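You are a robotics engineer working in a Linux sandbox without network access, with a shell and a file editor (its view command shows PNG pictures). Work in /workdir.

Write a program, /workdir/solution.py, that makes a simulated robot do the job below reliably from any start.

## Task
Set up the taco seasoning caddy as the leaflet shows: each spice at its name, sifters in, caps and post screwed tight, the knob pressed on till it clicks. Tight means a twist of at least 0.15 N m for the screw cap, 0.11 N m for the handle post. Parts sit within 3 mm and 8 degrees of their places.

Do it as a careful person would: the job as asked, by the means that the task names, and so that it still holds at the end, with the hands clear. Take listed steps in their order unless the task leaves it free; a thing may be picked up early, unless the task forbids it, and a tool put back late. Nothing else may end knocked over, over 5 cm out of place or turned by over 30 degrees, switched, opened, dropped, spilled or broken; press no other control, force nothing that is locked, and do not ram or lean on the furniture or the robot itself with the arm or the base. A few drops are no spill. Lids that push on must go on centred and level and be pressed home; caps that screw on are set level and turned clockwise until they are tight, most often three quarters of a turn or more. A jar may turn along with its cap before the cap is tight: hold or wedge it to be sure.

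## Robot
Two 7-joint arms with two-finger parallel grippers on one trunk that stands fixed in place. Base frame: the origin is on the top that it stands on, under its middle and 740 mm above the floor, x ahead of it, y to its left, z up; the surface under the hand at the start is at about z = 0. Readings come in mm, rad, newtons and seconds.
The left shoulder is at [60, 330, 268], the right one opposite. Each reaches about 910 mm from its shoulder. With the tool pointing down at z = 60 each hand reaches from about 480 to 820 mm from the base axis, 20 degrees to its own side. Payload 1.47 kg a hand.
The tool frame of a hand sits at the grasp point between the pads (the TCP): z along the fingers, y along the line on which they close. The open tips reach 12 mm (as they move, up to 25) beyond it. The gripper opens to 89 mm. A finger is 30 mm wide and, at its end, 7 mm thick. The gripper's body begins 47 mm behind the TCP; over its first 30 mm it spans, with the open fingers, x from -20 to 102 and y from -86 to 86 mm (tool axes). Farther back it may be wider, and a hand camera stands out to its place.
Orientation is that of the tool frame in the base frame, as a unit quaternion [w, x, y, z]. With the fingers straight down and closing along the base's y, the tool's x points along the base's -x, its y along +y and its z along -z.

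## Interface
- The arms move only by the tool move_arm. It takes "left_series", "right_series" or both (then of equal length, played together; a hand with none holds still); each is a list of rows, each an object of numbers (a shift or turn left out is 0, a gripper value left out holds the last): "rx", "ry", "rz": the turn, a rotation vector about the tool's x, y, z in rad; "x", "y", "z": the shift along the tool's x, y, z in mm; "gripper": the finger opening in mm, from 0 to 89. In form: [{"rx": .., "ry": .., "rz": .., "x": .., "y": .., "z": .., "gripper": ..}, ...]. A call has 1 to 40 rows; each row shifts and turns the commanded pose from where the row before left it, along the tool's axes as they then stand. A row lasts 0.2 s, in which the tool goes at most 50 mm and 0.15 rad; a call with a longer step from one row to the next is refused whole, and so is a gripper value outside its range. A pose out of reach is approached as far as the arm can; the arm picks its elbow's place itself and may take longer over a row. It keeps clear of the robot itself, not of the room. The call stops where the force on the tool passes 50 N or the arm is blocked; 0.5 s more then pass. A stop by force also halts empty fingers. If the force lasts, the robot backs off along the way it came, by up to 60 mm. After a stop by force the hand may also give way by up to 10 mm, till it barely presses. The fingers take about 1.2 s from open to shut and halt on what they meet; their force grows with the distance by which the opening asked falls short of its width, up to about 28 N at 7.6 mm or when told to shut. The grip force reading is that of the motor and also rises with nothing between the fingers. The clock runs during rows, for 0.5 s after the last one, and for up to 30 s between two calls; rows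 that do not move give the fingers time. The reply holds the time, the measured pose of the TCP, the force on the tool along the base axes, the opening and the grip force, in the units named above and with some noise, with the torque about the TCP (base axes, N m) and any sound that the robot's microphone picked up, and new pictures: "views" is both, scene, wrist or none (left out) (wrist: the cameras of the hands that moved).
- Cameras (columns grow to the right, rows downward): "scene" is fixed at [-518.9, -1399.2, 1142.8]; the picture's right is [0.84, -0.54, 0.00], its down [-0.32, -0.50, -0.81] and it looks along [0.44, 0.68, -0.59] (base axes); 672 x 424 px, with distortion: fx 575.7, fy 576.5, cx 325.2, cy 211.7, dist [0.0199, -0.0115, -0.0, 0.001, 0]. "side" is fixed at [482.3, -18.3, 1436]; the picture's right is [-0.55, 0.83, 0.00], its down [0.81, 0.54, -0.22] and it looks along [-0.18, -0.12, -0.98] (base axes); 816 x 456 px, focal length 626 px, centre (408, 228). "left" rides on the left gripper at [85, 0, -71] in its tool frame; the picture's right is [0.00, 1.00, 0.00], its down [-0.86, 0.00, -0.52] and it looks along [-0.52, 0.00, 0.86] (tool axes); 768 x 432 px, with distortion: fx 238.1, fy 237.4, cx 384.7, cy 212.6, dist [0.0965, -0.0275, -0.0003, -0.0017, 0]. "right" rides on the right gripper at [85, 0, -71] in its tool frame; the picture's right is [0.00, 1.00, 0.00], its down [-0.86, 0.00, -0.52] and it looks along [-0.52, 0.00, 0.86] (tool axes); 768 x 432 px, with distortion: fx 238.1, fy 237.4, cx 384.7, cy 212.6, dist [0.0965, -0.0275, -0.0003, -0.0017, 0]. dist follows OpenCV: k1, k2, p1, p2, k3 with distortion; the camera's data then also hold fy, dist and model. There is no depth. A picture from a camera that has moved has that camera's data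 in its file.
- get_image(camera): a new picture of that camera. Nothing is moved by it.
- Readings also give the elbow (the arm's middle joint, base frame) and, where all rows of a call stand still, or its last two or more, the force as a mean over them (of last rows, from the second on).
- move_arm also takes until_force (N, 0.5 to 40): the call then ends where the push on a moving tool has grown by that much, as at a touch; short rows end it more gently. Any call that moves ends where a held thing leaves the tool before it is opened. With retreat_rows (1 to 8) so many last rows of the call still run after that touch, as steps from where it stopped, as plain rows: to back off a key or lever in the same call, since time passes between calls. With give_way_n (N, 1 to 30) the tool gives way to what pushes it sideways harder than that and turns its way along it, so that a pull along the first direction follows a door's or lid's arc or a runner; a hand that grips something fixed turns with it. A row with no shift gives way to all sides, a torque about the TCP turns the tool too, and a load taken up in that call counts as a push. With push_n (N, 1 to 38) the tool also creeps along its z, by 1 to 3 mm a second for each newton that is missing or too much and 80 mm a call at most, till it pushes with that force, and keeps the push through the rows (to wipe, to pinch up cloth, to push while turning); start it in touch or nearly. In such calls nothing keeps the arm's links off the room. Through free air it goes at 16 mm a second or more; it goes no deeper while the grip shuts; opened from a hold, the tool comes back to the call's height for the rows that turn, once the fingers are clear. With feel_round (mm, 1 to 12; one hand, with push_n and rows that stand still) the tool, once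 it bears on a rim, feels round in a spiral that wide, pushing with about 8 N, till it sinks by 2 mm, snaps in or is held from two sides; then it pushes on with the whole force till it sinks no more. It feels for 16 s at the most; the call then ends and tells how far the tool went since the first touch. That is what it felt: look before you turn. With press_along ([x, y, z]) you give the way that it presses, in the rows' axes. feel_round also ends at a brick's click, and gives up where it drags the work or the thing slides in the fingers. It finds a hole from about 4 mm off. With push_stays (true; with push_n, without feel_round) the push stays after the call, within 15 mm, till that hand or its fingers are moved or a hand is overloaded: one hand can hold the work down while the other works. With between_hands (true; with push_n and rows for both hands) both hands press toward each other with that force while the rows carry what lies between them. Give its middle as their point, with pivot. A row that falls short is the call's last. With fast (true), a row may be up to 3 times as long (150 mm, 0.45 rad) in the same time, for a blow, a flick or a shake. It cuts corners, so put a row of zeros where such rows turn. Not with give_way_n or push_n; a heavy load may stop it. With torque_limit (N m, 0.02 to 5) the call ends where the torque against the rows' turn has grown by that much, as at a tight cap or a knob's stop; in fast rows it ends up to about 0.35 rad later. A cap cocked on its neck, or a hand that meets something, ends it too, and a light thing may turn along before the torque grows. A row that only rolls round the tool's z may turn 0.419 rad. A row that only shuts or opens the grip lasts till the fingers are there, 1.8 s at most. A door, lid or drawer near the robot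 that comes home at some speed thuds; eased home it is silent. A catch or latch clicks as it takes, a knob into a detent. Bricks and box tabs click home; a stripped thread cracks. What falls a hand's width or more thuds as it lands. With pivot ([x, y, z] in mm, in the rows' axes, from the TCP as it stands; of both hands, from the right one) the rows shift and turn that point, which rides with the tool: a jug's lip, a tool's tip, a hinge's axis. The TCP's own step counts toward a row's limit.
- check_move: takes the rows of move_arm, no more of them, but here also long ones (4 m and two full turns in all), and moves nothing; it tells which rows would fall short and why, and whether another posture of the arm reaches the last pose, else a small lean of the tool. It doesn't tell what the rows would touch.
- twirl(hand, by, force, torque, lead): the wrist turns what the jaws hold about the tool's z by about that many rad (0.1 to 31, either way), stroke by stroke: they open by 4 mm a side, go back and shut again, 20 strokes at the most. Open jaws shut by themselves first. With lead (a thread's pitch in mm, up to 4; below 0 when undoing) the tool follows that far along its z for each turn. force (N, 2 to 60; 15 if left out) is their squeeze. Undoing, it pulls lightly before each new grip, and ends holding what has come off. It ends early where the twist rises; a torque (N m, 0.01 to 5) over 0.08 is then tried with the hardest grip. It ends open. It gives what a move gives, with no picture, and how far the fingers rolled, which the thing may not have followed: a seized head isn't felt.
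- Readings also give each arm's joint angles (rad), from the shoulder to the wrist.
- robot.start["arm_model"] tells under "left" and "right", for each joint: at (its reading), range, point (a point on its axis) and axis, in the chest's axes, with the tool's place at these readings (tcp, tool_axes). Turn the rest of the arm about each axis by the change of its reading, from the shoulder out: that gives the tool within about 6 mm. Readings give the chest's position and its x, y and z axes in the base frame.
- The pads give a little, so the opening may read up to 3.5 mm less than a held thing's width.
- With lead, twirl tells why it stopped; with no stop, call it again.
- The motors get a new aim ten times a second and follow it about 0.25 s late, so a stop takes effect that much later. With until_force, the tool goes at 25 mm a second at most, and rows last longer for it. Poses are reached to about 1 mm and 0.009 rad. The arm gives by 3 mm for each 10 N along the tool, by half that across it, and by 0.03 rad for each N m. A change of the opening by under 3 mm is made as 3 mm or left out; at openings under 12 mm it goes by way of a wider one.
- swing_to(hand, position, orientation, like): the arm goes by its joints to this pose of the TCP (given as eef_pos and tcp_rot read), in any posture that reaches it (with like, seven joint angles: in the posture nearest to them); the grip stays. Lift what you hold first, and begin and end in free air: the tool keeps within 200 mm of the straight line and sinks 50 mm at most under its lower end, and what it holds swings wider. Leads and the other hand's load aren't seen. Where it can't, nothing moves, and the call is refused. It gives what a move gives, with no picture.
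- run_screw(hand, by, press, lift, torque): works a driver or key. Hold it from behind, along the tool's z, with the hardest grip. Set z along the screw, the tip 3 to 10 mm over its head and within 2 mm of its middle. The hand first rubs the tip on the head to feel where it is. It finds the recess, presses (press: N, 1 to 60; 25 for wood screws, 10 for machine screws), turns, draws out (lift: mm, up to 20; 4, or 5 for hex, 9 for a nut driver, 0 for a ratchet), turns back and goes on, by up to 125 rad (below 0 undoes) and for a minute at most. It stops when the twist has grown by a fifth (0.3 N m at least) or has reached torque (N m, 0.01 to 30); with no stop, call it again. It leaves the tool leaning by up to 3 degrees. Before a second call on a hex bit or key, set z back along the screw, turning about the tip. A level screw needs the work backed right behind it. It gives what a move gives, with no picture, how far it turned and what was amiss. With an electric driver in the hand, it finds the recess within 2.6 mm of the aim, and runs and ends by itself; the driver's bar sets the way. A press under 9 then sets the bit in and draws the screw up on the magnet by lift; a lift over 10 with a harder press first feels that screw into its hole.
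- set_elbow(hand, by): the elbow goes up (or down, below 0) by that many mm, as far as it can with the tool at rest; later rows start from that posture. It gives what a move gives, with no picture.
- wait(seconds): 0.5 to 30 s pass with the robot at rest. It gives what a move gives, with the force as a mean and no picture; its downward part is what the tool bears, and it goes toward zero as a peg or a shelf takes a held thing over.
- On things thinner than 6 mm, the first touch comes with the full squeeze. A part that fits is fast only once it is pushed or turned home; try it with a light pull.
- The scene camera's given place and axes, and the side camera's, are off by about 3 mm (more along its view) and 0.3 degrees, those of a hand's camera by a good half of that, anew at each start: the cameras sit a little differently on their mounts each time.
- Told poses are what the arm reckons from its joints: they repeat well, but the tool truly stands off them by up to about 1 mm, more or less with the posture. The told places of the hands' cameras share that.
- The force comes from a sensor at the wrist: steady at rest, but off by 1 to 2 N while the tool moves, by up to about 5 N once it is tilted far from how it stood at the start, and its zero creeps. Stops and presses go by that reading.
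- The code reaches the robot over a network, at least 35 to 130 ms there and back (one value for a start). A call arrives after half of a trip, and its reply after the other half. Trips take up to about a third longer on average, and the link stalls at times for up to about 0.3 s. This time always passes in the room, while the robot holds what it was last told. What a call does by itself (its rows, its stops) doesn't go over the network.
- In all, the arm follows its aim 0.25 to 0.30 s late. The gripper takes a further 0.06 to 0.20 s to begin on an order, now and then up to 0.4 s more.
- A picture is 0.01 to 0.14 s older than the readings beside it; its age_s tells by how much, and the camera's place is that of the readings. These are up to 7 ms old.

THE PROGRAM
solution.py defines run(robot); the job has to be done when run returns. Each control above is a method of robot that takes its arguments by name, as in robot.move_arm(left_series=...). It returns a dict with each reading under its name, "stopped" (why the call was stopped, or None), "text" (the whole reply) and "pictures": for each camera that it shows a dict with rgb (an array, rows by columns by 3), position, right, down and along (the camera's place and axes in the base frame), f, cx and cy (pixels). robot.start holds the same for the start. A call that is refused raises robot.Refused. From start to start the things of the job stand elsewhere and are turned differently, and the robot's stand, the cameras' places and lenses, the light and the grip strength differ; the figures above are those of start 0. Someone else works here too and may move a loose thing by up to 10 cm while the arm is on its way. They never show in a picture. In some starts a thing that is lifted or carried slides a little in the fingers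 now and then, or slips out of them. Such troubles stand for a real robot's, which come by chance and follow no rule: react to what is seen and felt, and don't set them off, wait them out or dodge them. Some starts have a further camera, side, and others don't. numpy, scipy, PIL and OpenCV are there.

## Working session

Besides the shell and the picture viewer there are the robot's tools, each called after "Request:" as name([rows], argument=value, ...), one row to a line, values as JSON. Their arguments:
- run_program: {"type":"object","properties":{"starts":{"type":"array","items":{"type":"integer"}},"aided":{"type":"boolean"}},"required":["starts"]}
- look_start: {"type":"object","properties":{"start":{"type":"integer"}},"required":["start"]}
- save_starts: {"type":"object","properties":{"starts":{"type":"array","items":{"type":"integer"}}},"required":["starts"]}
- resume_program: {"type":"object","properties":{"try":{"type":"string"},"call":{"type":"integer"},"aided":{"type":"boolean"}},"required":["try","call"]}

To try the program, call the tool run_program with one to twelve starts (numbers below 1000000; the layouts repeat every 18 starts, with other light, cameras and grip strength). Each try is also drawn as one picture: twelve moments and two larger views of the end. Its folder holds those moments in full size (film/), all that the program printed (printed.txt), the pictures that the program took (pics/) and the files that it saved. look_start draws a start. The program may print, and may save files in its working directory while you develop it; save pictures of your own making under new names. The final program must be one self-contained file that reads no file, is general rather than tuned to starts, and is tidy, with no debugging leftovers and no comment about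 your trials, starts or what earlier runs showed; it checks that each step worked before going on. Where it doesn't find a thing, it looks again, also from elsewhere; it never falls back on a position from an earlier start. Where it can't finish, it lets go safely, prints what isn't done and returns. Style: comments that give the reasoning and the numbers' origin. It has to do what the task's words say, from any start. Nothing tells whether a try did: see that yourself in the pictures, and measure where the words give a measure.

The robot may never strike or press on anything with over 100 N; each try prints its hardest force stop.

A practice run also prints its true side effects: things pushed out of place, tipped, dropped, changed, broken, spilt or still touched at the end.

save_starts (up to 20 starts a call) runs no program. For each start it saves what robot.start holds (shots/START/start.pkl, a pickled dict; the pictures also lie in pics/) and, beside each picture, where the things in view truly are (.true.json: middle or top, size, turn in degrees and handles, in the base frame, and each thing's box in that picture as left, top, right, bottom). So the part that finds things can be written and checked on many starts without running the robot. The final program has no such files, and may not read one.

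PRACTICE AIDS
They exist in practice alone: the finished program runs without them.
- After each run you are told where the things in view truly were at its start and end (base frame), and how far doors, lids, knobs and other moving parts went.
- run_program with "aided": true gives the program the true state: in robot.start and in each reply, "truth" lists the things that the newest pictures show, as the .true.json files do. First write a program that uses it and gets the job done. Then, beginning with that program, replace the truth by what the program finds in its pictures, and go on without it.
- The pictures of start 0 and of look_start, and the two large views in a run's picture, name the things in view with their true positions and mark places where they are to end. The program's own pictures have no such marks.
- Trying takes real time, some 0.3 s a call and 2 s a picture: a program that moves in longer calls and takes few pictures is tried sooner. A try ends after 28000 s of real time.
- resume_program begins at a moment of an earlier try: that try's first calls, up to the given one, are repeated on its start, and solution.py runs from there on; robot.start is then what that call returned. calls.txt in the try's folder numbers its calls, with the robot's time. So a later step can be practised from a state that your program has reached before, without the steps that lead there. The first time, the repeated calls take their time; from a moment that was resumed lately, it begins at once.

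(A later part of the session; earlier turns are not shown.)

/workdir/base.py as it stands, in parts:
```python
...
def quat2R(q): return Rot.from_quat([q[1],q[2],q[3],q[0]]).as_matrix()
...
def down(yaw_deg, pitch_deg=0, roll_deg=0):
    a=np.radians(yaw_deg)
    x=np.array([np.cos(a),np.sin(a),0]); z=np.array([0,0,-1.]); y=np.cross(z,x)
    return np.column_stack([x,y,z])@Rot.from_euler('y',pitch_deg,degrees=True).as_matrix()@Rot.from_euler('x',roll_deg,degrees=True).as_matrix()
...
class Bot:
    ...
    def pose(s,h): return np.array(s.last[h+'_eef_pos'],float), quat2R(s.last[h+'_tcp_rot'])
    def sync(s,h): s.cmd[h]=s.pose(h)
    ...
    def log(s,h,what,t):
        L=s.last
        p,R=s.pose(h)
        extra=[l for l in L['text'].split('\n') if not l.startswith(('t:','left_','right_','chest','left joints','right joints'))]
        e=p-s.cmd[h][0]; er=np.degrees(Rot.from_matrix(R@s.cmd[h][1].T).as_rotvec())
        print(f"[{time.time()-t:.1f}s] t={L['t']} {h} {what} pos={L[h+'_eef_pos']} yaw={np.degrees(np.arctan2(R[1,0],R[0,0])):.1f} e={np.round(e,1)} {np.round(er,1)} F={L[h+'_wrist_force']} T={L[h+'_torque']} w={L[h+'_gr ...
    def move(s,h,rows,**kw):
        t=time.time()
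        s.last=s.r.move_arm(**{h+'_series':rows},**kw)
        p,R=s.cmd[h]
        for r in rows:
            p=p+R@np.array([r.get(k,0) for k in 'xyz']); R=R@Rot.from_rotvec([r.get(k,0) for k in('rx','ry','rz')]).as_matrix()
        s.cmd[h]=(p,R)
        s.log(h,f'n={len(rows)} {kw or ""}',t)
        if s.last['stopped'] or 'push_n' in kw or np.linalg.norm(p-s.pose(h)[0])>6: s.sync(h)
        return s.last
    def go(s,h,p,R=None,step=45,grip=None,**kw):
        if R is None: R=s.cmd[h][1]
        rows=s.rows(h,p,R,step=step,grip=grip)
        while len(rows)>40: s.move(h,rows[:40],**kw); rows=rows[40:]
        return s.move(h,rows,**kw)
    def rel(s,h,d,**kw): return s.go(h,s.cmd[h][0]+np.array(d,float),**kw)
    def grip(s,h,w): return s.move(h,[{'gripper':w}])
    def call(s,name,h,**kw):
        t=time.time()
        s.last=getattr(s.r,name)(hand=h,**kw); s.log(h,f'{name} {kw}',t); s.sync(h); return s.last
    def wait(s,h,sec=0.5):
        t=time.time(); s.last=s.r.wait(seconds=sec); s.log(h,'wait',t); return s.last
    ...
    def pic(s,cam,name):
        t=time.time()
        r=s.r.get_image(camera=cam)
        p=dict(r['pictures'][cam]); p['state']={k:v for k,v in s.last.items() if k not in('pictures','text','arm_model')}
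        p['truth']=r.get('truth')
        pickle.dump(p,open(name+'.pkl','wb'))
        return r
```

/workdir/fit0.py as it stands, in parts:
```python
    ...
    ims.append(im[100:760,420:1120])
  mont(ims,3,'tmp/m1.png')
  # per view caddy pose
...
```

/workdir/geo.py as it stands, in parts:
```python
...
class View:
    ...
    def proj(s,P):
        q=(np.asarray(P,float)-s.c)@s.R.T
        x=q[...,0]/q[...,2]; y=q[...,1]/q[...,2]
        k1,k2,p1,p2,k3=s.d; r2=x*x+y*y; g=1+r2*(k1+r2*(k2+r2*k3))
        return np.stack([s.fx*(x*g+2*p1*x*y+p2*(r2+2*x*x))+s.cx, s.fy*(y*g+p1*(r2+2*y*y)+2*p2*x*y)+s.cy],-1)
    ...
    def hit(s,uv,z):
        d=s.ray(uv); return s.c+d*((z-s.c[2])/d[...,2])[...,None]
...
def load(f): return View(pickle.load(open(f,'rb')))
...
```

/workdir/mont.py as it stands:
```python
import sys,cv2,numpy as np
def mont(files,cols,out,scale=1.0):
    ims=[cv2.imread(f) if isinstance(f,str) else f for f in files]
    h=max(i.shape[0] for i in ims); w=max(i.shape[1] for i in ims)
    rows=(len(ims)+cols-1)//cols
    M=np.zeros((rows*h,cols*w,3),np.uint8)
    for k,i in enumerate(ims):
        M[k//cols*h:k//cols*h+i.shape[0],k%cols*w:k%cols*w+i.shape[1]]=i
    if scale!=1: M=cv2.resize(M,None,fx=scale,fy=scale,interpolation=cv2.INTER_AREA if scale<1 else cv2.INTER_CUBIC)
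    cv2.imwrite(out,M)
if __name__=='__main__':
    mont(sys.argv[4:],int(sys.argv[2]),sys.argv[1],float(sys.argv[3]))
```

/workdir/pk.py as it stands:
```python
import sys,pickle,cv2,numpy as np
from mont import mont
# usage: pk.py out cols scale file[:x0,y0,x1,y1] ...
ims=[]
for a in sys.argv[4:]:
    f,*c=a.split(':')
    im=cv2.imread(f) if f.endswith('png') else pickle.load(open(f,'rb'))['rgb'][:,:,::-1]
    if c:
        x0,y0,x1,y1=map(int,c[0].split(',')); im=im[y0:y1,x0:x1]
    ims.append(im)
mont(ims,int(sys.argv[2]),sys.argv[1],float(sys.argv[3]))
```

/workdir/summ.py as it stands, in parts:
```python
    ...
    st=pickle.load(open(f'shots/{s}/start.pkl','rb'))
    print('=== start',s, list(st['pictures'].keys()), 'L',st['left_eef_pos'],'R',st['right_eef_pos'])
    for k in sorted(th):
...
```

View /workdir/tmp/m2.png

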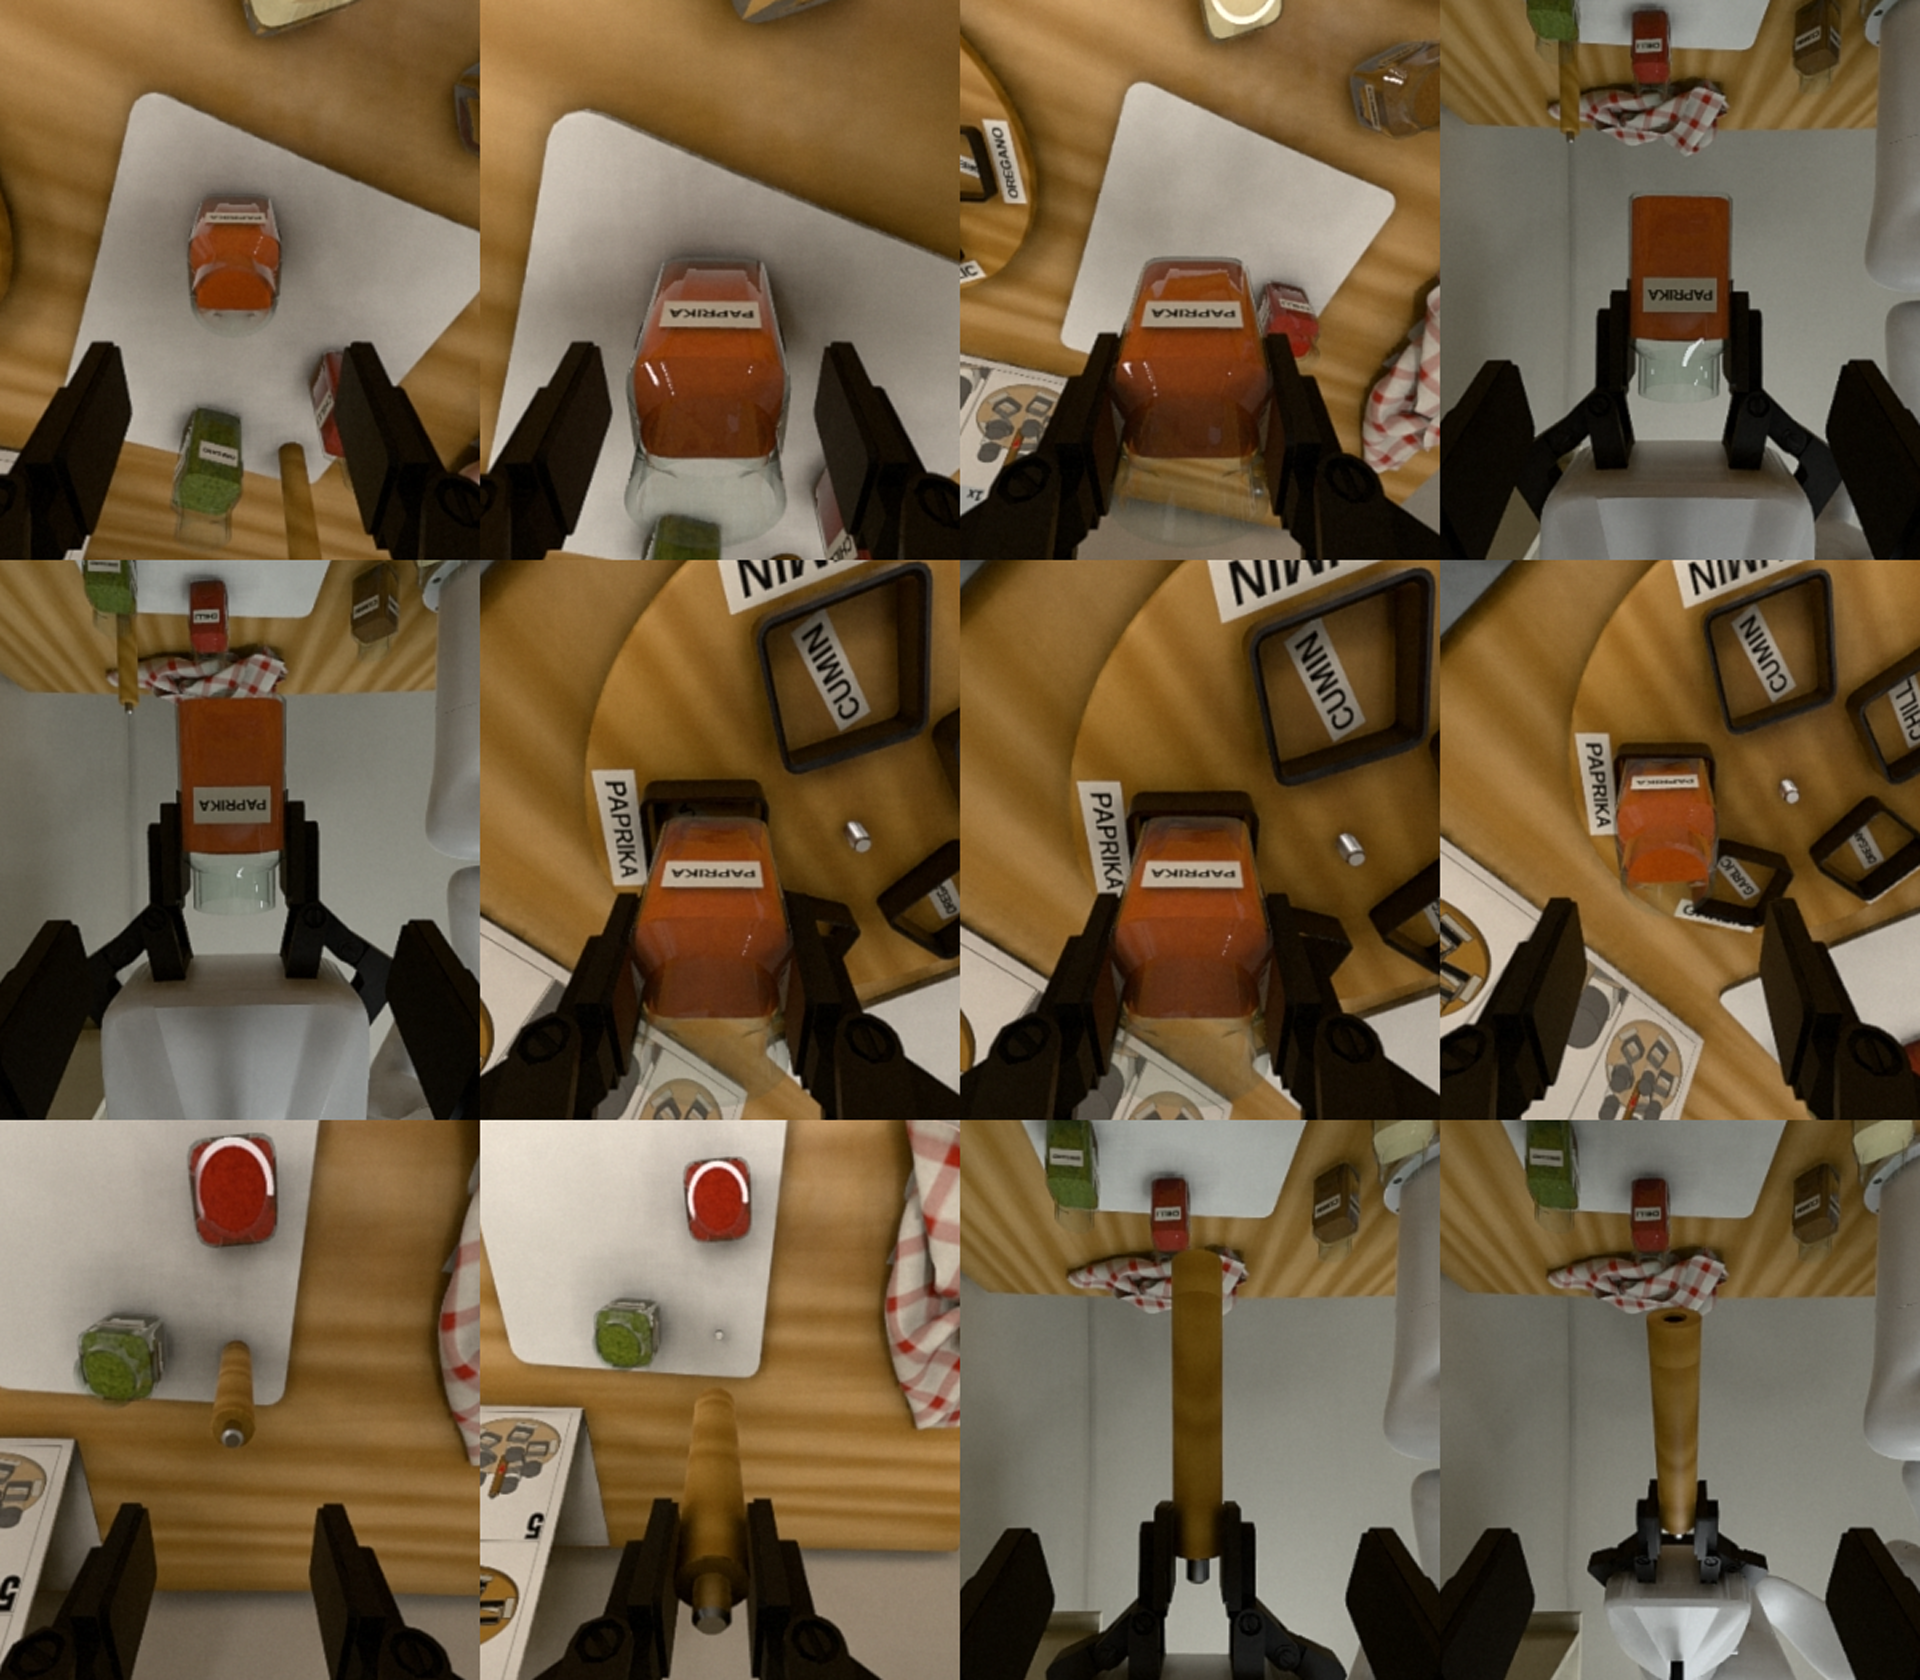

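```bash
cd /workdir; python3 - <<'E'
from geo import *
from mont import mont
from base import quat2R
def rect(f,off,z0,z1,res=0.125,w=30):
    v=load(f); p=np.array(v.state['left_eef_pos']); R=quat2R(v.state['left_tcp_rot'])
    Z,Y=np.meshgrid(np.arange(z0,z1,res),np.arange(-w,w,res),indexing='ij')
    P=p+np.stack([np.full_like(Z,off),Y,Z],-1)@R.T
    uv=v.proj(P).astype(np.float32)
    im=cv2.remap(v.rgb,uv[...,0],uv[...,1],cv2.INTER_CUBIC)[:,:,::-1].copy()
    im=cv2.convertScaleAbs(im,alpha=1.6)
    for z in range(int(np.ceil(z0/5))*5,z1,5):
        r=int((z-z0)/res); cv2.line(im,(0,r),(25 if z%10==0 else 12,r),(0,255,0),1)
        if z%10==0: cv2.putText(im,str(z),(26,r+4),0,0.45,(0,255,0))
    for y in range(-w,w,5):
        c=int((y+w)/res); cv2.line(im,(c,0),(c,25 if y%10==0 else 12),(0,255,0),1)
    return im
d='runs/004_start6/'
mont([rect(d+'jar_side.pkl',21,-30,75),rect(d+'jar_side.pkl',0,-30,75),rect(d+'post_side.pkl',0,-30,140,0.2)],3,'tmp/m1.png')
E
```

```text
(no output)
```

View /workdir/tmp/m1.png

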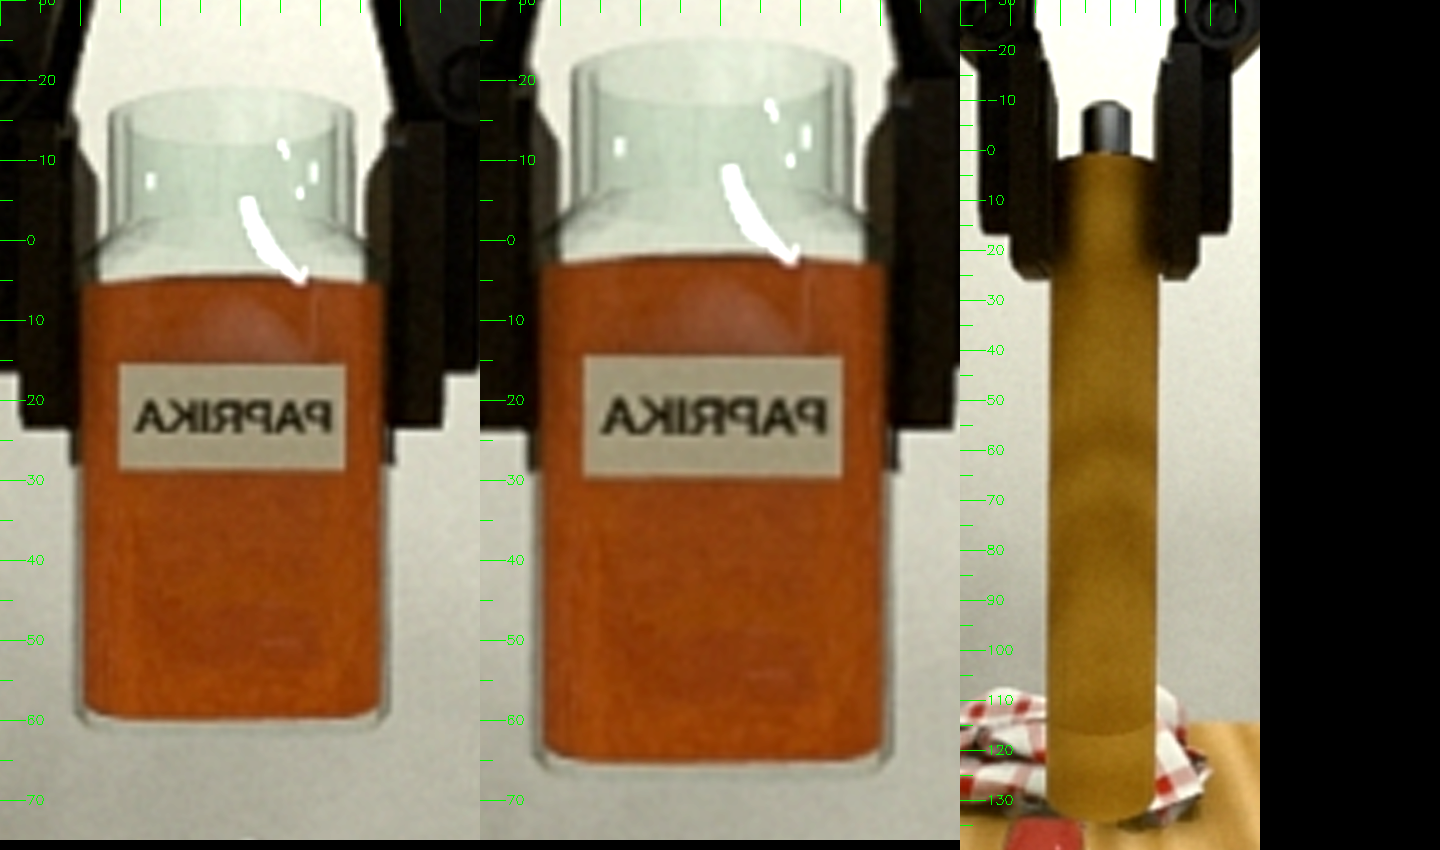

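```bash
cd /workdir
python3 - <<'E'
from geo import *
for f in ('d','e'):
    v=load(f'runs/002_start6/{f}.pkl'); r=v.rgb.astype(int)
    m=((r[...,0]>2.5*r[...,1])&(r[...,0]>70)).astype(np.uint8)
    n,l,st,c=cv2.connectedComponentsWithStats(m)
    for i in range(1,n):
        if st[i,4]>200: print(f,st[i],v.hit(c[i],12).round(1))
E
python3 - <<'E'
s=open('/workdir/base.py').read()
s=s.replace("""        if s.last['stopped'] or 'push_n' in kw or np.linalg.norm(p-s.pose(h)[0])>6: s.sync(h)
""","""        if s.last['stopped'] or 'push_n' in kw:
            m=s.pose(h)[0]; d=p-p0
            if np.linalg.norm(d)>1 and 'push_n' not in kw:
                d/=np.linalg.norm(d); s.cmd[h]=(p0+d*((m-p0)@d),R)
            else: s.sync(h)
""").replace("        p,R=s.cmd[h]\n        for r in rows","        p,R=s.cmd[h]; p0=p\n        for r in rows").replace(" st={L['stopped']}","")
s=s.replace("    def grip(s","""    def trim(s,h,p,R,n=1):
        for _ in range(n):
            m,Rm=s.pose(h); c,Rc=s.cmd[h]
            s.go(h,c+np.array(p)-m,R@Rm.T@Rc)
            m,Rm=s.pose(h); print('   trim err',np.round(m-p,2),np.degrees(Rot.from_matrix(Rm@R.T).as_rotvec()).round(2))
    def grip(s""")
open('/workdir/base.py','w').write(s)
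E
cat > exp.py <<'E'
def run(robot):
    b=Bot(robot)
    b.go('right',[330,-300,300],down(180))
    b.go('left',[282,235,200],down(199),grip=65)
    b.go('left',[282,235,69])
    b.grip('left',0)
    b.go('left',[282,235,150])
    C=np.array([344,0.]); a=np.radians(324); pk=C+66*np.array([np.cos(a),np.sin(a)])
    R=down(324-90)
    b.go('left',[*pk,130],R)
    b.go('left',[*pk,104]); b.trim('left',[*pk,104],R,3)
    b.rel('left',[0,0,-26],step=5,until_force=6)
    b.wait('left')
    b.grip('left',56)
    b.go('left',[*pk,200]); b.go('left',[330,300,300],down(180))
    # sifter
    h='right'; R=down(160)
    b.go(h,[299,-203,100],R,grip=55)
    b.go(h,[299,-203,39]); b.trim(h,[299,-203,39],R,2)
    b.grip(h,0)
    b.go(h,[299,-203,160]); b.pic(h,'s_hand')
    b.go(h,[*pk,160]); b.go(h,[*pk,140]); b.trim(h,[*pk,140],R,2); b.pic(h,'s_pre')
    b.rel(h,[0,0,-25],step=3,until_force=4); b.wait(h); b.pic(h,'s_in')
    b.rel(h,[0,0,-10],step=1,until_force=10); b.wait(h)
    b.grip(h,50); b.wait(h)
    b.go(h,[*pk,150]); b.pic(h,'s_rel'); b.grip(h,8)
    b.rel(h,[0,0,-30],step=3,until_force=4); b.wait(h)
    for i in range(8):
        b.rel(h,[0,0,-1.5]); 
        if abs(b.last[h+'_wrist_force'][2])>35: break
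    b.go(h,[*pk,170],grip=55); r=b.pic(h,'s_done'); print([t for t in r['truth'] if t['centre'][2]>55])
    # cap
    b.go(h,[383,-265,150],grip=60)
    b.go(h,[383,-265,38]); b.trim(h,[383,-265,38],R,1)
    b.grip(h,0)
    b.go(h,[383,-265,170]); b.go(h,[*pk,170]); b.go(h,[*pk,143]); b.trim(h,[*pk,143],R,1); b.pic(h,'c_pre')
    b.rel(h,[0,0,-35],step=3,until_force=4); b.wait(h); r=b.pic(h,'c_on');print([t for t in r['truth'] if t['centre'][2]>55])
    for i in range(3):
        b.call('twirl',h,by=12,force=20,torque=0.25,lead=3); r=b.pic(h,f'c_tw{i}');print([t for t in r['truth'] if t['centre'][2]>55])
        if 'twist' in b.last['text']: break
    print(b.last['text'])
    b.rel(h,[0,0,80]); b.pic(h,'c_done')
E
cat base.py exp.py > solution.py
```

```text
d [400 231  27  29 641] [ 492.5 -382.8   12. ]
e [ 410  312   40   41 1421] [ 495.7 -382.1   12. ]
e [723 406  17  19 226] [717.1 -32.6  12. ]
```

Request:
run_program(starts=[6], aided=true)

```text
start 6: the program ran to its end; ended at 79 s after 69 calls; force stops 0; side effects: none; picture: runs/005_start6/film.png
truly, at the start (base frame, mm): chilli shaker middle [364.0, 345.0, 48.0], turned -85.0 degrees; cumin shaker middle [178.0, 339.0, 41.0], turned -46.0 degrees; paprika shaker middle [282.0, 235.0, 48.0], turned 19.0 degrees; garlic shaker middle [166.0, 219.0, 41.0], turned 124.0 degrees; oregano shaker middle [450.0, 272.0, 48.0], turned 87.0 degrees; sifter insert middle [299.0, -203.0, 14.0], turned 50.0 degrees; sifter insert middle [175.0, -147.0, 7.0], turned 120.0 degrees; sifter insert middle [242.0, -289.0, 14.0], turned -4.0 degrees; sifter insert middle [300.0, -353.0, 14.0], turned 89.0 degrees; sifter insert middle [174.0, -228.0, 7.0], turned -26.0 degrees; screw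 cap middle [383.0, -190.0, 19.0], turned -90.0 degrees; screw cap middle [383.0, -265.0, 19.0], turned -90.0 degrees; screw cap middle [407.0, -398.0, 15.0], turned 24.0 degrees; screw cap middle [448.0, -190.0, 19.0], turned -90.0 degrees; screw cap middle [474.0, -297.0, 19.0], turned -44.0 degrees; handle post middle [458.0, 345.0, 76.0], turned -93.0 degrees
truly, at the end (base frame, mm): chilli shaker middle [364.0, 345.0, 48.0], turned -85.0 degrees; cumin shaker middle [178.0, 339.0, 41.0], turned -46.0 degrees; paprika shaker middle [399.0, -38.0, 63.0], turned 54.0 degrees; garlic shaker middle [166.0, 219.0, 41.0], turned 124.0 degrees; oregano shaker middle [450.0, 272.0, 48.0], turned 87.0 degrees; sifter insert middle [399.0, -38.0, 105.0], turned 50.0 degrees; sifter insert middle [175.0, -147.0, 7.0], turned 120.0 degrees; sifter insert middle [242.0, -289.0, 14.0], turned -4.0 degrees; sifter insert middle [300.0, -353.0, 14.0], turned 89.0 degrees; sifter insert middle [174.0, -228.0, 7.0], turned -26.0 degrees; screw cap middle [383.0, -180.0, 19.0], turned -93.0 degrees; screw cap middle [397.0, -326.0, 19.0], turned 99.0 degrees; screw cap middle [407.0, -398.0, 15.0], turned 24.0 degrees; screw cap middle [448.0, -190.0, 19.0], turned -90.0 degrees; screw cap middle [474.0, -297.0, 19.0], turned -44.0 degrees; handle post middle [458.0, 345.0, 76.0], turned -93.0 degrees
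 [22.0, 22.0, 137.0], 'yaw': -93.0, 'tilt': 0, 'foot_top_z': [7.0, 144.0]}]
[3.4s] t=75.9 right twirl {'by': 12, 'force': 20, 'torque': 0.25, 'lead': 3} pos=[397.6, -38.0, 135.6] yaw=160.0 e=[0. 0. 0.] [0. 0. 0.] F=[-0.3, 0.0, 0.4] T=[-0.01, -0.02, -0.01] w=0.0 gf=22.5 ['fingers rolled: 0.0', 'strokes: 0', 'stopped: the jaws are shut, and hold nothing']
[{'name': 'paprika shaker', 'centre': [399.0, -38.0, 63.0], 'size': [42.0, 42.0, 82.0], 'yaw': 54.0, 'tilt': 0, 'foot_top_z': [22.0, 104.0]}, {'name': 'sifter insert', 'centre': [399.0, -38.0, 105.0], 'size': [34.0, 34.0, 13.0], 'yaw': 50.0, 'tilt': 1, 'foot_top_z': [98.0, 112.0]}, {'name': 'handle post', 'centre': [458.0, 345.0, 76.0], 'size': [22.0, 22.0, 137.0], 'yaw': -93.0, 'tilt': 0, 'foot_top_z': [7.0, 144.0]}]
[3.2s] t=78.1 right twirl {'by': 12, 'force': 20, 'torque': 0.25, 'lead': 3} pos=[397.6, -37.9, 135.6] yaw=160.0 e=[0.  0.1 0. ] [0. 0. 0.] F=[-0.2, 0.3, 0.2] T=[-0.05, -0.01, 0.0] w=0.0 gf=22.3 ['fingers rolled: 0.0', 'strokes: 0', 'stopped: the jaws are shut, and hold nothing']
[{'name': 'paprika shaker', 'centre': [399.0, -38.0, 63.0], 'size': [42.0, 42.0, 82.0], 'yaw': 54.0, 'tilt': 0, 'foot_top_z': [22.0, 104.0]}, {'name': 'sifter insert', 'centre': [399.0, -38.0, 105.0], 'size': [34.0, 34.0, 13.0], 'yaw': 50.0, 'tilt': 1, 'foot_top_z': [98.0, 112.0]}, {'name': 'handle post', 'centre': [458.0, 345.0, 76.0], 'size': [22.0, 22.0, 137.0], 'yaw': -93.0, 'tilt': 0, 'foot_top_z': [7.0, 144.0]}]
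t: 78.1
left_eef_pos: [330.5, 299.6, 299.7]
left_tcp_rot: [-0.002, -0.002, 1.0, 0.001]
left_wrist_force: [0.4, 0.2, 0.0]
left_mean force: [0.34, 0.2, 0.02]
left_torque: [-0.02, 0.05, 0.0]
left_gripper_width: 56.0
left_gripper_force: 0.0
left_joint angles: [1.089, -0.967, -0.618, 2.409, -0.496, 1.6, -2.449]
left_elbow: [-13.8, 536.2, 470.1]
right_eef_pos: [397.6, -37.9, 135.6]
right_tcp_rot: [0.001, 0.174, 0.985, -0.002]
right_wrist_force: [-0.2, 0.3, 0.2]
right_mean force: [-0.29, 0.2, 0.39]
right_torque: [-0.05, -0.01, 0.0]
right_gripper_width: 0.0
right_gripper_force: 22.3
right_joint angles: [0.887, 0.049, -0.173, 2.269, 0.007, 0.827, -2.082]
right_elbow: [109.0, -284.1, 557.9]
chest position: [0.1, -0.1, 268.0]
chest axes: [[1.0, 0.0, 0.0], [0.0, 1.0, 0.0], [0.0, 0.0, 1.0]]
fingers rolled: 0.0
strokes: 0
stopped: the jaws are shut, and hold nothing
[1.3s] t=79.2 right n=2  pos=[397.1, -39.3, 216.0] yaw=160.0 e=[-0.5 -1.4  0.4] [ 0.1 -0.   0. ] F=[-0.5, 0.5, -0.3] T=[-0.08, -0.08, 0.0] w=0.0 gf=23.1
```

```bash
cd /workdir; d=runs/005_start6; grep -v "^\[{" $d/printed.txt | sed 's/^\[[0-9.]*s\] //; s/yaw=[-0-9.]* //; s/stopped in row/STOP/' | cut -c1-200 | sed -n '7,72p'; python3 pk.py tmp/m2.png 4 1.6 $d/s_{hand,pre,in,rel,done}.pkl:234,100,534,380 $d/c_{pre,on,done}.pkl:234,100,534,380
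```

```text
t=12.0 left n=1  pos=[397.2, -39.0, 103.8] e=[-0.2 -0.2 -0.2] [ 0.1 -0.1 -0.1] F=[-0.1, 0.4, -0.5] T=[-0.06, -0.01, 0.0] w=42.0 gf=27.8 
t=12.8 left n=1  pos=[397.3, -38.8, 103.7] e=[-0.3 -0.2 -0.5] [ 0.1 -0.2 -0.2] F=[-0.1, 0.3, -0.4] T=[-0.04, -0.02, 0.0] w=42.0 gf=27.5 
   trim err [-0.1  -0.01 -0.3 ] [ 0.05 -0.1  -0.1 ]
t=13.7 left n=1  pos=[397.3, -38.9, 103.7] e=[-0.4 -0.3 -0.8] [ 0.2 -0.3 -0.3] F=[0.0, 0.3, -0.6] T=[-0.05, 0.01, -0.01] w=42.0 gf=27.6 
   trim err [-0.1  -0.11 -0.3 ] [ 0.05 -0.1  -0.1 ]
t=14.5 left n=1  pos=[397.7, -38.7, 104.6] e=[-0.1 -0.2 -0.2] [-0.2  0.2  0.1] F=[0.4, 0.0, -0.7] T=[0.0, 0.05, -0.01] w=42.0 gf=27.8 
   trim err [0.3  0.09 0.6 ] [-0.36  0.46  0.41]
t=16.5 left n=6 {'until_force': 6} pos=[398.2, -38.8, 83.9] e=[ 0.4 -0.3  5.1] [-0.2  0.2  0.1] F=[0.2, 0.4, 1.0] T=[0.0, 0.03, 0.0] w=42.0 gf=27.7 ["STOP 6 (left hand): the force on the tool changed 
t=17.6 left wait pos=[397.4, -38.7, 83.8] e=[-0.4 -0.2 -0.1] [-0.2  0.2  0.1] F=[0.6, 0.3, 0.4] T=[-0.02, 0.02, 0.0] w=42.0 gf=27.3 
t=18.8 left n=1  pos=[397.4, -38.7, 83.8] e=[-0.4 -0.2 -0.1] [-0.2  0.2  0.1] F=[0.2, -0.1, 0.1] T=[0.02, 0.02, 0.0] w=56.0 gf=0.0 
t=20.1 left n=3  pos=[397.0, -38.7, 199.8] e=[-0.4  0.1 -0.2] [-0.2  0.2 -0. ] F=[-0.2, 0.3, -0.2] T=[-0.04, -0.03, 0.0] w=56.0 gf=0.0 
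t=22.3 left n=8  pos=[330.4, 299.7, 299.6] e=[ 0.4 -0.3 -0.4] [-0.2  0.   0.1] F=[0.2, 0.3, -0.1] T=[-0.03, 0.05, 0.0] w=56.0 gf=0.0 
t=23.9 right n=5  pos=[298.5, -203.5, 100.4] e=[-0.5 -0.5  0.4] [-0.2  0.3 -0. ] F=[0.6, -0.4, 0.0] T=[0.05, 0.07, -0.01] w=54.7 gf=0.1 
t=24.9 right n=2  pos=[298.3, -204.1, 39.0] e=[-0.7 -1.1  0. ] [-0.2  0.  -0. ] F=[-0.2, -0.1, -0.2] T=[0.01, -0.04, 0.0] w=54.7 gf=0.1 
t=25.8 right n=1  pos=[299.7, -201.9, 39.0] e=[0. 0. 0.] [-0.4 -0.1 -0.1] F=[-0.4, -0.2, -0.1] T=[0.03, -0.06, 0.0] w=54.7 gf=0.0 
   trim err [0.7 1.1 0. ] [-0.13 -0.09 -0.04]
t=26.6 right n=1  pos=[298.7, -203.9, 39.3] e=[-0.3 -0.9  0.3] [ 0.1 -0.2 -0.2] F=[-0.5, 0.0, -0.3] T=[0.0, -0.07, 0.0] w=54.7 gf=0.1 
   trim err [-0.3 -0.9  0.3] [ 0.43 -0.19 -0.15]
t=28.1 right n=1  pos=[298.7, -203.9, 39.3] e=[-0.3 -0.9  0.3] [ 0.1 -0.2 -0.2] F=[0.0, -0.2, 0.0] T=[0.03, 0.0, 0.0] w=33.6 gf=27.3 
t=29.3 right n=3  pos=[298.4, -204.0, 159.4] e=[-0.6 -1.  -0.6] [ 0.1 -0.2 -0.2] F=[-0.5, 0.1, 0.3] T=[-0.01, -0.07, -0.01] w=33.6 gf=27.8 
t=31.8 right n=5  pos=[397.1, -40.4, 160.5] e=[-0.3 -1.6  0.5] [ 0.1 -0.2 -0.2] F=[-0.6, -0.1, 0.1] T=[0.01, -0.09, 0.01] w=33.6 gf=28.3 
t=33.5 right n=1  pos=[397.3, -38.5, 140.0] e=[-0.1  0.3  0. ] [ 0.1 -0.2 -0.2] F=[0.3, -0.1, -0.3] T=[0.02, 0.05, 0.0] w=33.6 gf=27.9 
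t=34.3 right n=1  pos=[397.5, -39.6, 140.4] e=[ 0.  -0.5  0.4] [0.  0.2 0.2] F=[0.2, -0.4, -0.3] T=[0.07, 0.04, 0.0] w=33.6 gf=27.9 
   trim err [ 0.1  -0.81  0.4 ] [-0.03  0.47  0.42]
t=35.1 right n=1  pos=[397.4, -38.0, 140.2] e=[0.  0.3 0.6] [-0.1  0.1  0.2] F=[-0.2, 0.0, 0.1] T=[0.0, -0.04, 0.0] w=33.6 gf=27.5 
   trim err [0.   0.79 0.2 ] [-0.13 -0.09 -0.04]
t=36.7 right n=9 {'until_force': 4} pos=[397.6, -38.2, 132.6] e=[ 0.2  0.1 18. ] [0.  0.1 0.2] F=[-0.2, 0.0, 0.2] T=[0.04, -0.08, 0.0] w=33.6 gf=27.6 ["STOP 5 (right hand): the force on the tool chang
t=37.8 right wait pos=[397.5, -38.1, 132.6] e=[0.1 0.2 0. ] [0.  0.1 0.2] F=[-0.2, 0.0, 0.2] T=[0.05, -0.06, 0.0] w=33.6 gf=27.9 
t=40.0 right n=10 {'until_force': 10} pos=[397.8, -37.9, 132.5] e=[0.4 0.4 9.9] [-0.1  0.1  0.2] F=[-0.2, -0.2, 0.4] T=[0.04, -0.03, 0.0] w=33.6 gf=27.9 ["STOP 7 (right hand): the force on the tool ch
t=41.0 right wait pos=[397.7, -38.0, 132.5] e=[0.3 0.3 0. ] [0.  0.1 0.2] F=[-0.3, 0.1, -0.2] T=[0.03, -0.07, 0.0] w=33.6 gf=27.7 
t=42.2 right n=1  pos=[397.7, -38.0, 132.5] e=[0.3 0.3 0. ] [0.  0.1 0.2] F=[-0.4, -0.1, -0.2] T=[0.01, -0.05, 0.0] w=50.4 gf=0.1 
t=43.3 right wait pos=[397.7, -38.0, 132.5] e=[0.3 0.3 0. ] [0.  0.1 0.2] F=[-0.3, -0.1, 0.0] T=[0.01, -0.04, 0.0] w=50.4 gf=0.1 
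t=44.2 right n=1  pos=[397.3, -39.0, 149.8] e=[-0.1 -0.2 -0.2] [0.  0.1 0.2] F=[0.1, 0.0, -0.2] T=[0.01, 0.01, -0.01] w=50.4 gf=0.0 
t=45.7 right n=1  pos=[397.2, -38.6, 150.7] e=[-0.2  0.2  0.7] [0.  0.1 0.2] F=[-0.1, 0.1, -0.3] T=[-0.01, -0.01, -0.01] w=7.1 gf=0.0 
t=47.5 right n=10 {'until_force': 4} pos=[398.0, -39.2, 138.3] e=[ 0.6 -0.4 18.3] [0.  0.1 0.2] F=[-0.5, -0.3, 0.9] T=[0.01, -0.04, 0.0] w=7.1 gf=0.3 ["STOP 6 (right hand): the force on the tool chang
t=48.6 right wait pos=[398.0, -39.2, 138.2] e=[ 0.6 -0.4 -0.1] [0.  0.1 0.2] F=[-0.5, -0.5, 0.5] T=[0.03, -0.04, 0.0] w=7.1 gf=0.0 
t=49.4 right n=1  pos=[398.1, -39.1, 138.2] e=[ 0.7 -0.3  1.4] [0.  0.1 0.2] F=[-0.2, -0.5, 2.2] T=[0.0, 0.05, 0.0] w=7.1 gf=0.3 
t=50.2 right n=1  pos=[398.4, -38.7, 138.2] e=[1.  0.1 2.9] [0.  0.1 0.2] F=[-1.3, -0.9, 5.8] T=[-0.09, 0.07, 0.0] w=7.1 gf=0.6 
t=51.1 right n=1  pos=[398.3, -38.2, 138.0] e=[0.9 0.6 4.2] [-0.  -0.   0.2] F=[-1.5, -1.9, 9.0] T=[-0.06, 0.06, -0.01] w=7.1 gf=0.6 
t=51.9 right n=1  pos=[398.3, -38.2, 137.9] e=[0.9 0.6 5.6] [ 0.1 -0.   0.2] F=[-1.7, -1.8, 11.0] T=[-0.07, 0.08, 0.0] w=7.1 gf=0.1 
t=52.7 right n=1  pos=[398.7, -37.8, 137.8] e=[1.3 1.  7. ] [ 0.1 -0.   0.2] F=[-2.3, -2.0, 12.5] T=[-0.06, 0.06, 0.0] w=7.1 gf=0.2 
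t=53.6 right n=1  pos=[399.7, -37.2, 137.0] e=[2.3 1.6 7.7] [ 0.3 -0.2  0.2] F=[-2.3, -1.9, 14.0] T=[-0.07, 0.03, 0.01] w=7.1 gf=0.7 
t=54.4 right n=1  pos=[399.6, -37.6, 136.1] e=[2.2 1.2 8.3] [ 0.3 -0.2  0.2] F=[-1.9, -2.3, 13.9] T=[-0.08, 0.06, 0.01] w=7.1 gf=0.1 
t=55.2 right n=1  pos=[399.8, -37.4, 136.0] e=[2.4 1.4 9.7] [ 0.4 -0.2  0.2] F=[-2.7, -2.5, 16.9] T=[-0.13, 0.09, 0.02] w=7.1 gf=0.5 
t=56.6 right n=1  pos=[397.6, -39.4, 169.8] e=[ 0.2 -0.6 -0.2] [ 0.1 -0.2  0.2] F=[0.1, 0.2, -0.2] T=[-0.03, 0.0, -0.01] w=54.7 gf=0.1 
t=58.5 right n=6  pos=[383.2, -265.7, 149.7] e=[ 0.2 -0.7 -0.3] [ 0.3 -0.2  0. ] F=[-0.2, -0.2, -0.4] T=[0.01, -0.04, -0.01] w=60.1 gf=0.1 
t=59.8 right n=3  pos=[383.5, -265.4, 37.9] e=[ 0.5 -0.4 -0.1] [ 0.1  0.1 -0.1] F=[0.2, 0.3, -0.1] T=[-0.04, 0.03, 0.0] w=60.1 gf=0.1 
t=60.6 right n=1  pos=[383.4, -265.0, 37.7] e=[ 0.9 -0.4 -0.4] [ 0.1 -0.1 -0.4] F=[0.0, 0.3, -0.1] T=[-0.04, 0.0, 0.0] w=60.1 gf=0.1 
   trim err [ 0.4  0.  -0.3] [-0.04 -0.23 -0.28]
t=62.6 right n=1  pos=[383.4, -265.0, 37.8] e=[ 0.9 -0.4 -0.3] [ 0.1 -0.1 -0.4] F=[-0.2, 0.7, -0.1] T=[-0.09, -0.02, 0.0] w=42.8 gf=27.1 
t=63.8 right n=3  pos=[383.8, -265.2, 170.3] e=[ 0.8 -0.2  0.3] [-0.1  0.  -0.1] F=[0.1, 0.2, -0.2] T=[-0.01, 0.01, 0.0] w=42.8 gf=27.3 
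t=65.0 right n=6  pos=[391.8, -142.6, 170.1] e=[-5.600e+00 -1.038e+02  1.000e-01] [-0.2  0.2 -0.2] F=[-0.2, 0.2, -0.2] T=[-0.03, -0.04, 0.01] w=21.1 gf=1.0 ['STOP 4 (right hand): the held thing left t
t=67.1 right n=3  pos=[399.0, -39.4, 143.4] e=[ 1.6 -0.6  0.4] [-0.1  0.  -0.1] F=[0.0, 0.0, 0.1] T=[-0.01, 0.0, 0.0] w=0.0 gf=22.6 
t=68.7 right n=1  pos=[396.8, -38.3, 142.3] e=[ 1.  -0.1 -0.3] [-0.4 -0.1 -0.2] F=[0.3, 0.1, 0.0] T=[-0.02, 0.04, 0.0] w=0.0 gf=23.3 
   trim err [-0.6   0.49 -0.7 ] [-0.25 -0.07 -0.04]
t=70.4 right n=12 {'until_force': 4} pos=[397.6, -37.8, 135.6] e=[ 1.8  0.4 28. ] [-0.4 -0.1 -0.2] F=[-0.2, 0.2, 0.9] T=[-0.06, 0.0, 0.0] w=0.0 gf=23.1 ["STOP 5 (right hand): the force on the tool cha
t=71.5 right wait pos=[397.6, -38.0, 135.6] e=[1.8 0.2 0. ] [-0.4 -0.1 -0.2] F=[-0.3, 0.3, 0.3] T=[-0.06, -0.02, 0.0] w=0.0 gf=22.6 
t=73.7 right twirl {'by': 12, 'force': 20, 'torque': 0.25, 'lead': 3} pos=[397.6, -38.0, 135.6] e=[1.8 0.2 0. ] [-0.4 -0.1 -0.2] F=[-0.4, 0.1, 0.3] T=[-0.04, -0.03, 0.0] w=0.0 gf=22.4 ['fingers rolled
t=75.9 right twirl {'by': 12, 'force': 20, 'torque': 0.25, 'lead': 3} pos=[397.6, -38.0, 135.6] e=[0. 0. 0.] [0. 0. 0.] F=[-0.3, 0.0, 0.4] T=[-0.01, -0.02, -0.01] w=0.0 gf=22.5 ['fingers rolled: 0.0',
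t=78.1 right twirl {'by': 12, 'force': 20, 'torque': 0.25, 'lead': 3} pos=[397.6, -37.9, 135.6] e=[0.  0.1 0. ] [0. 0. 0.] F=[-0.2, 0.3, 0.2] T=[-0.05, -0.01, 0.0] w=0.0 gf=22.3 ['fingers rolled: 0.0'
t: 78.1
left_eef_pos: [330.5, 299.6, 299.7]
left_tcp_rot: [-0.002, -0.002, 1.0, 0.001]
left_wrist_force: [0.4, 0.2, 0.0]
left_mean force: [0.34, 0.2, 0.02]
left_torque: [-0.02, 0.05, 0.0]
```

View /workdir/tmp/m2.png

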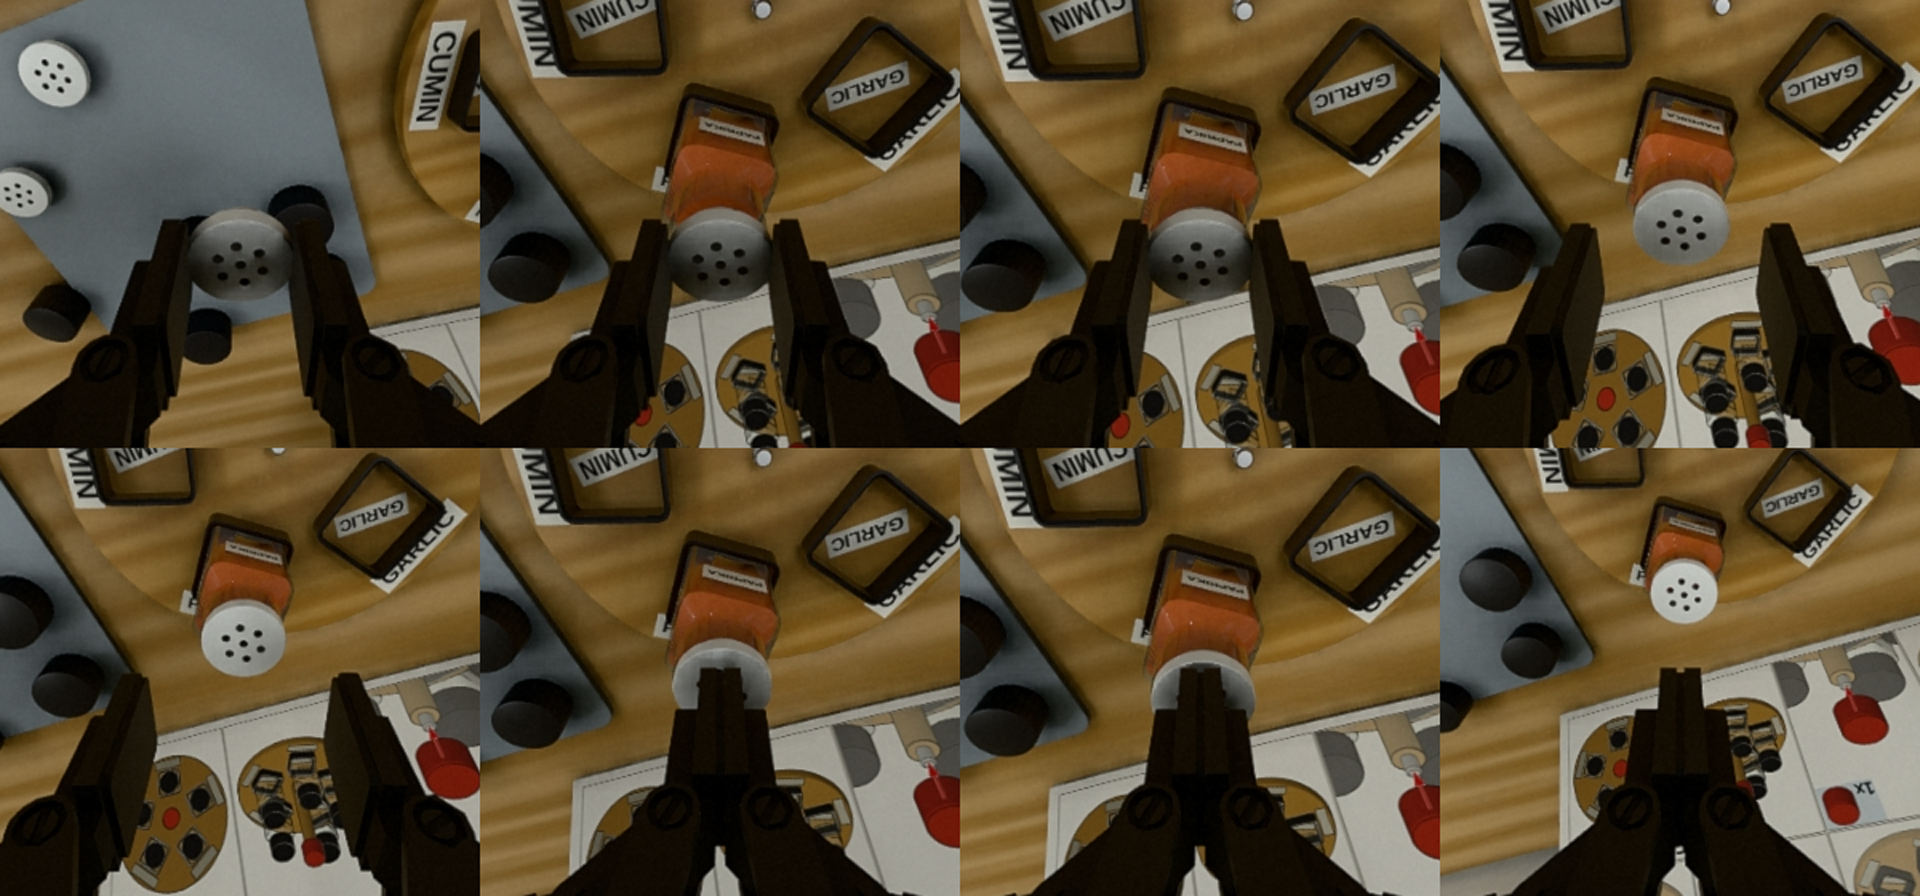

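```bash
cd /workdir; grep -n "45.7" runs/005_start6/calls.txt; cat > exp.py <<'E'
def run(robot):
    b=Bot(robot)
    def tr(name):
        r=b.pic('right',name); print('   ',[(t['name'],t['centre'],t['yaw'],t['tilt'],t['foot_top_z']) for t in r['truth'] if t['centre'][2]>55])
    C=np.array([344,0.]); a=np.radians(324); pk=C+66*np.array([np.cos(a),np.sin(a)])
    h='right'; R=down(160)
    b.go(h,[*pk,142],R,grip=14)
    for f in (20,30,37):
        b.move(h,[{}]*6,push_n=f); 
    b.sync(h)
    b.go(h,[*pk,170],R,grip=55); tr('s_done')
    # cap
    b.go(h,[383,-265,150],grip=60)
    b.go(h,[383,-265,38]);
    b.grip(h,0)
    b.go(h,[383,-265,70]); b.go(h,[383,-130,70]); b.go(h,[383,-130,150]); b.go(h,[*pk,150]); b.go(h,[*pk,143],step=3); b.pic(h,'c_pre')
    b.rel(h,[0,0,-35],step=3,until_force=4); b.wait(h); tr('c_on')
    for i in range(2):
        b.call('twirl',h,by=12,force=20,torque=0.25,lead=3); tr(f'c_tw{i}')
    b.rel(h,[0,0,80]); b.pic(h,'c_done')
    b.go(h,[380,-330,250],down(180))
    h='left'; R=down(190)
    b.go(h,[458,345,230],R,grip=50)
    b.go(h,[458,345,133]); b.grip(h,0)
    b.go(h,[458,345,260]); b.go(h,[*C,260]); b.go(h,[*C,170]); b.go(h,[*C,165],step=2); b.pic(h,'p_pre')
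    b.rel(h,[0,0,-25],step=3,until_force=4); b.wait(h); b.pic(h,'p_on')
    b.move(h,[{}]*3,push_n=8,feel_round=4)
    for i in range(2):
        b.call('twirl',h,by=20,force=20,torque=0.18,lead=1.25); tr(f'p_tw{i}')
    b.rel(h,[0,0,80]); b.pic(h,'p_done')
    b.go(h,[330,300,300],down(180))
    h='right'
    b.go(h,[440,-382,150],down(180),grip=55); b.pic(h,'k_above')
    b.go(h,[491,-382,100],down(180)); b.pic(h,'k_above2')
    b.go(h,[491,-382,100],down(130)); b.pic(h,'k_above3')
E
cat base.py exp.py > solution.py
```

```text
37:37 45.7 s move_arm
```

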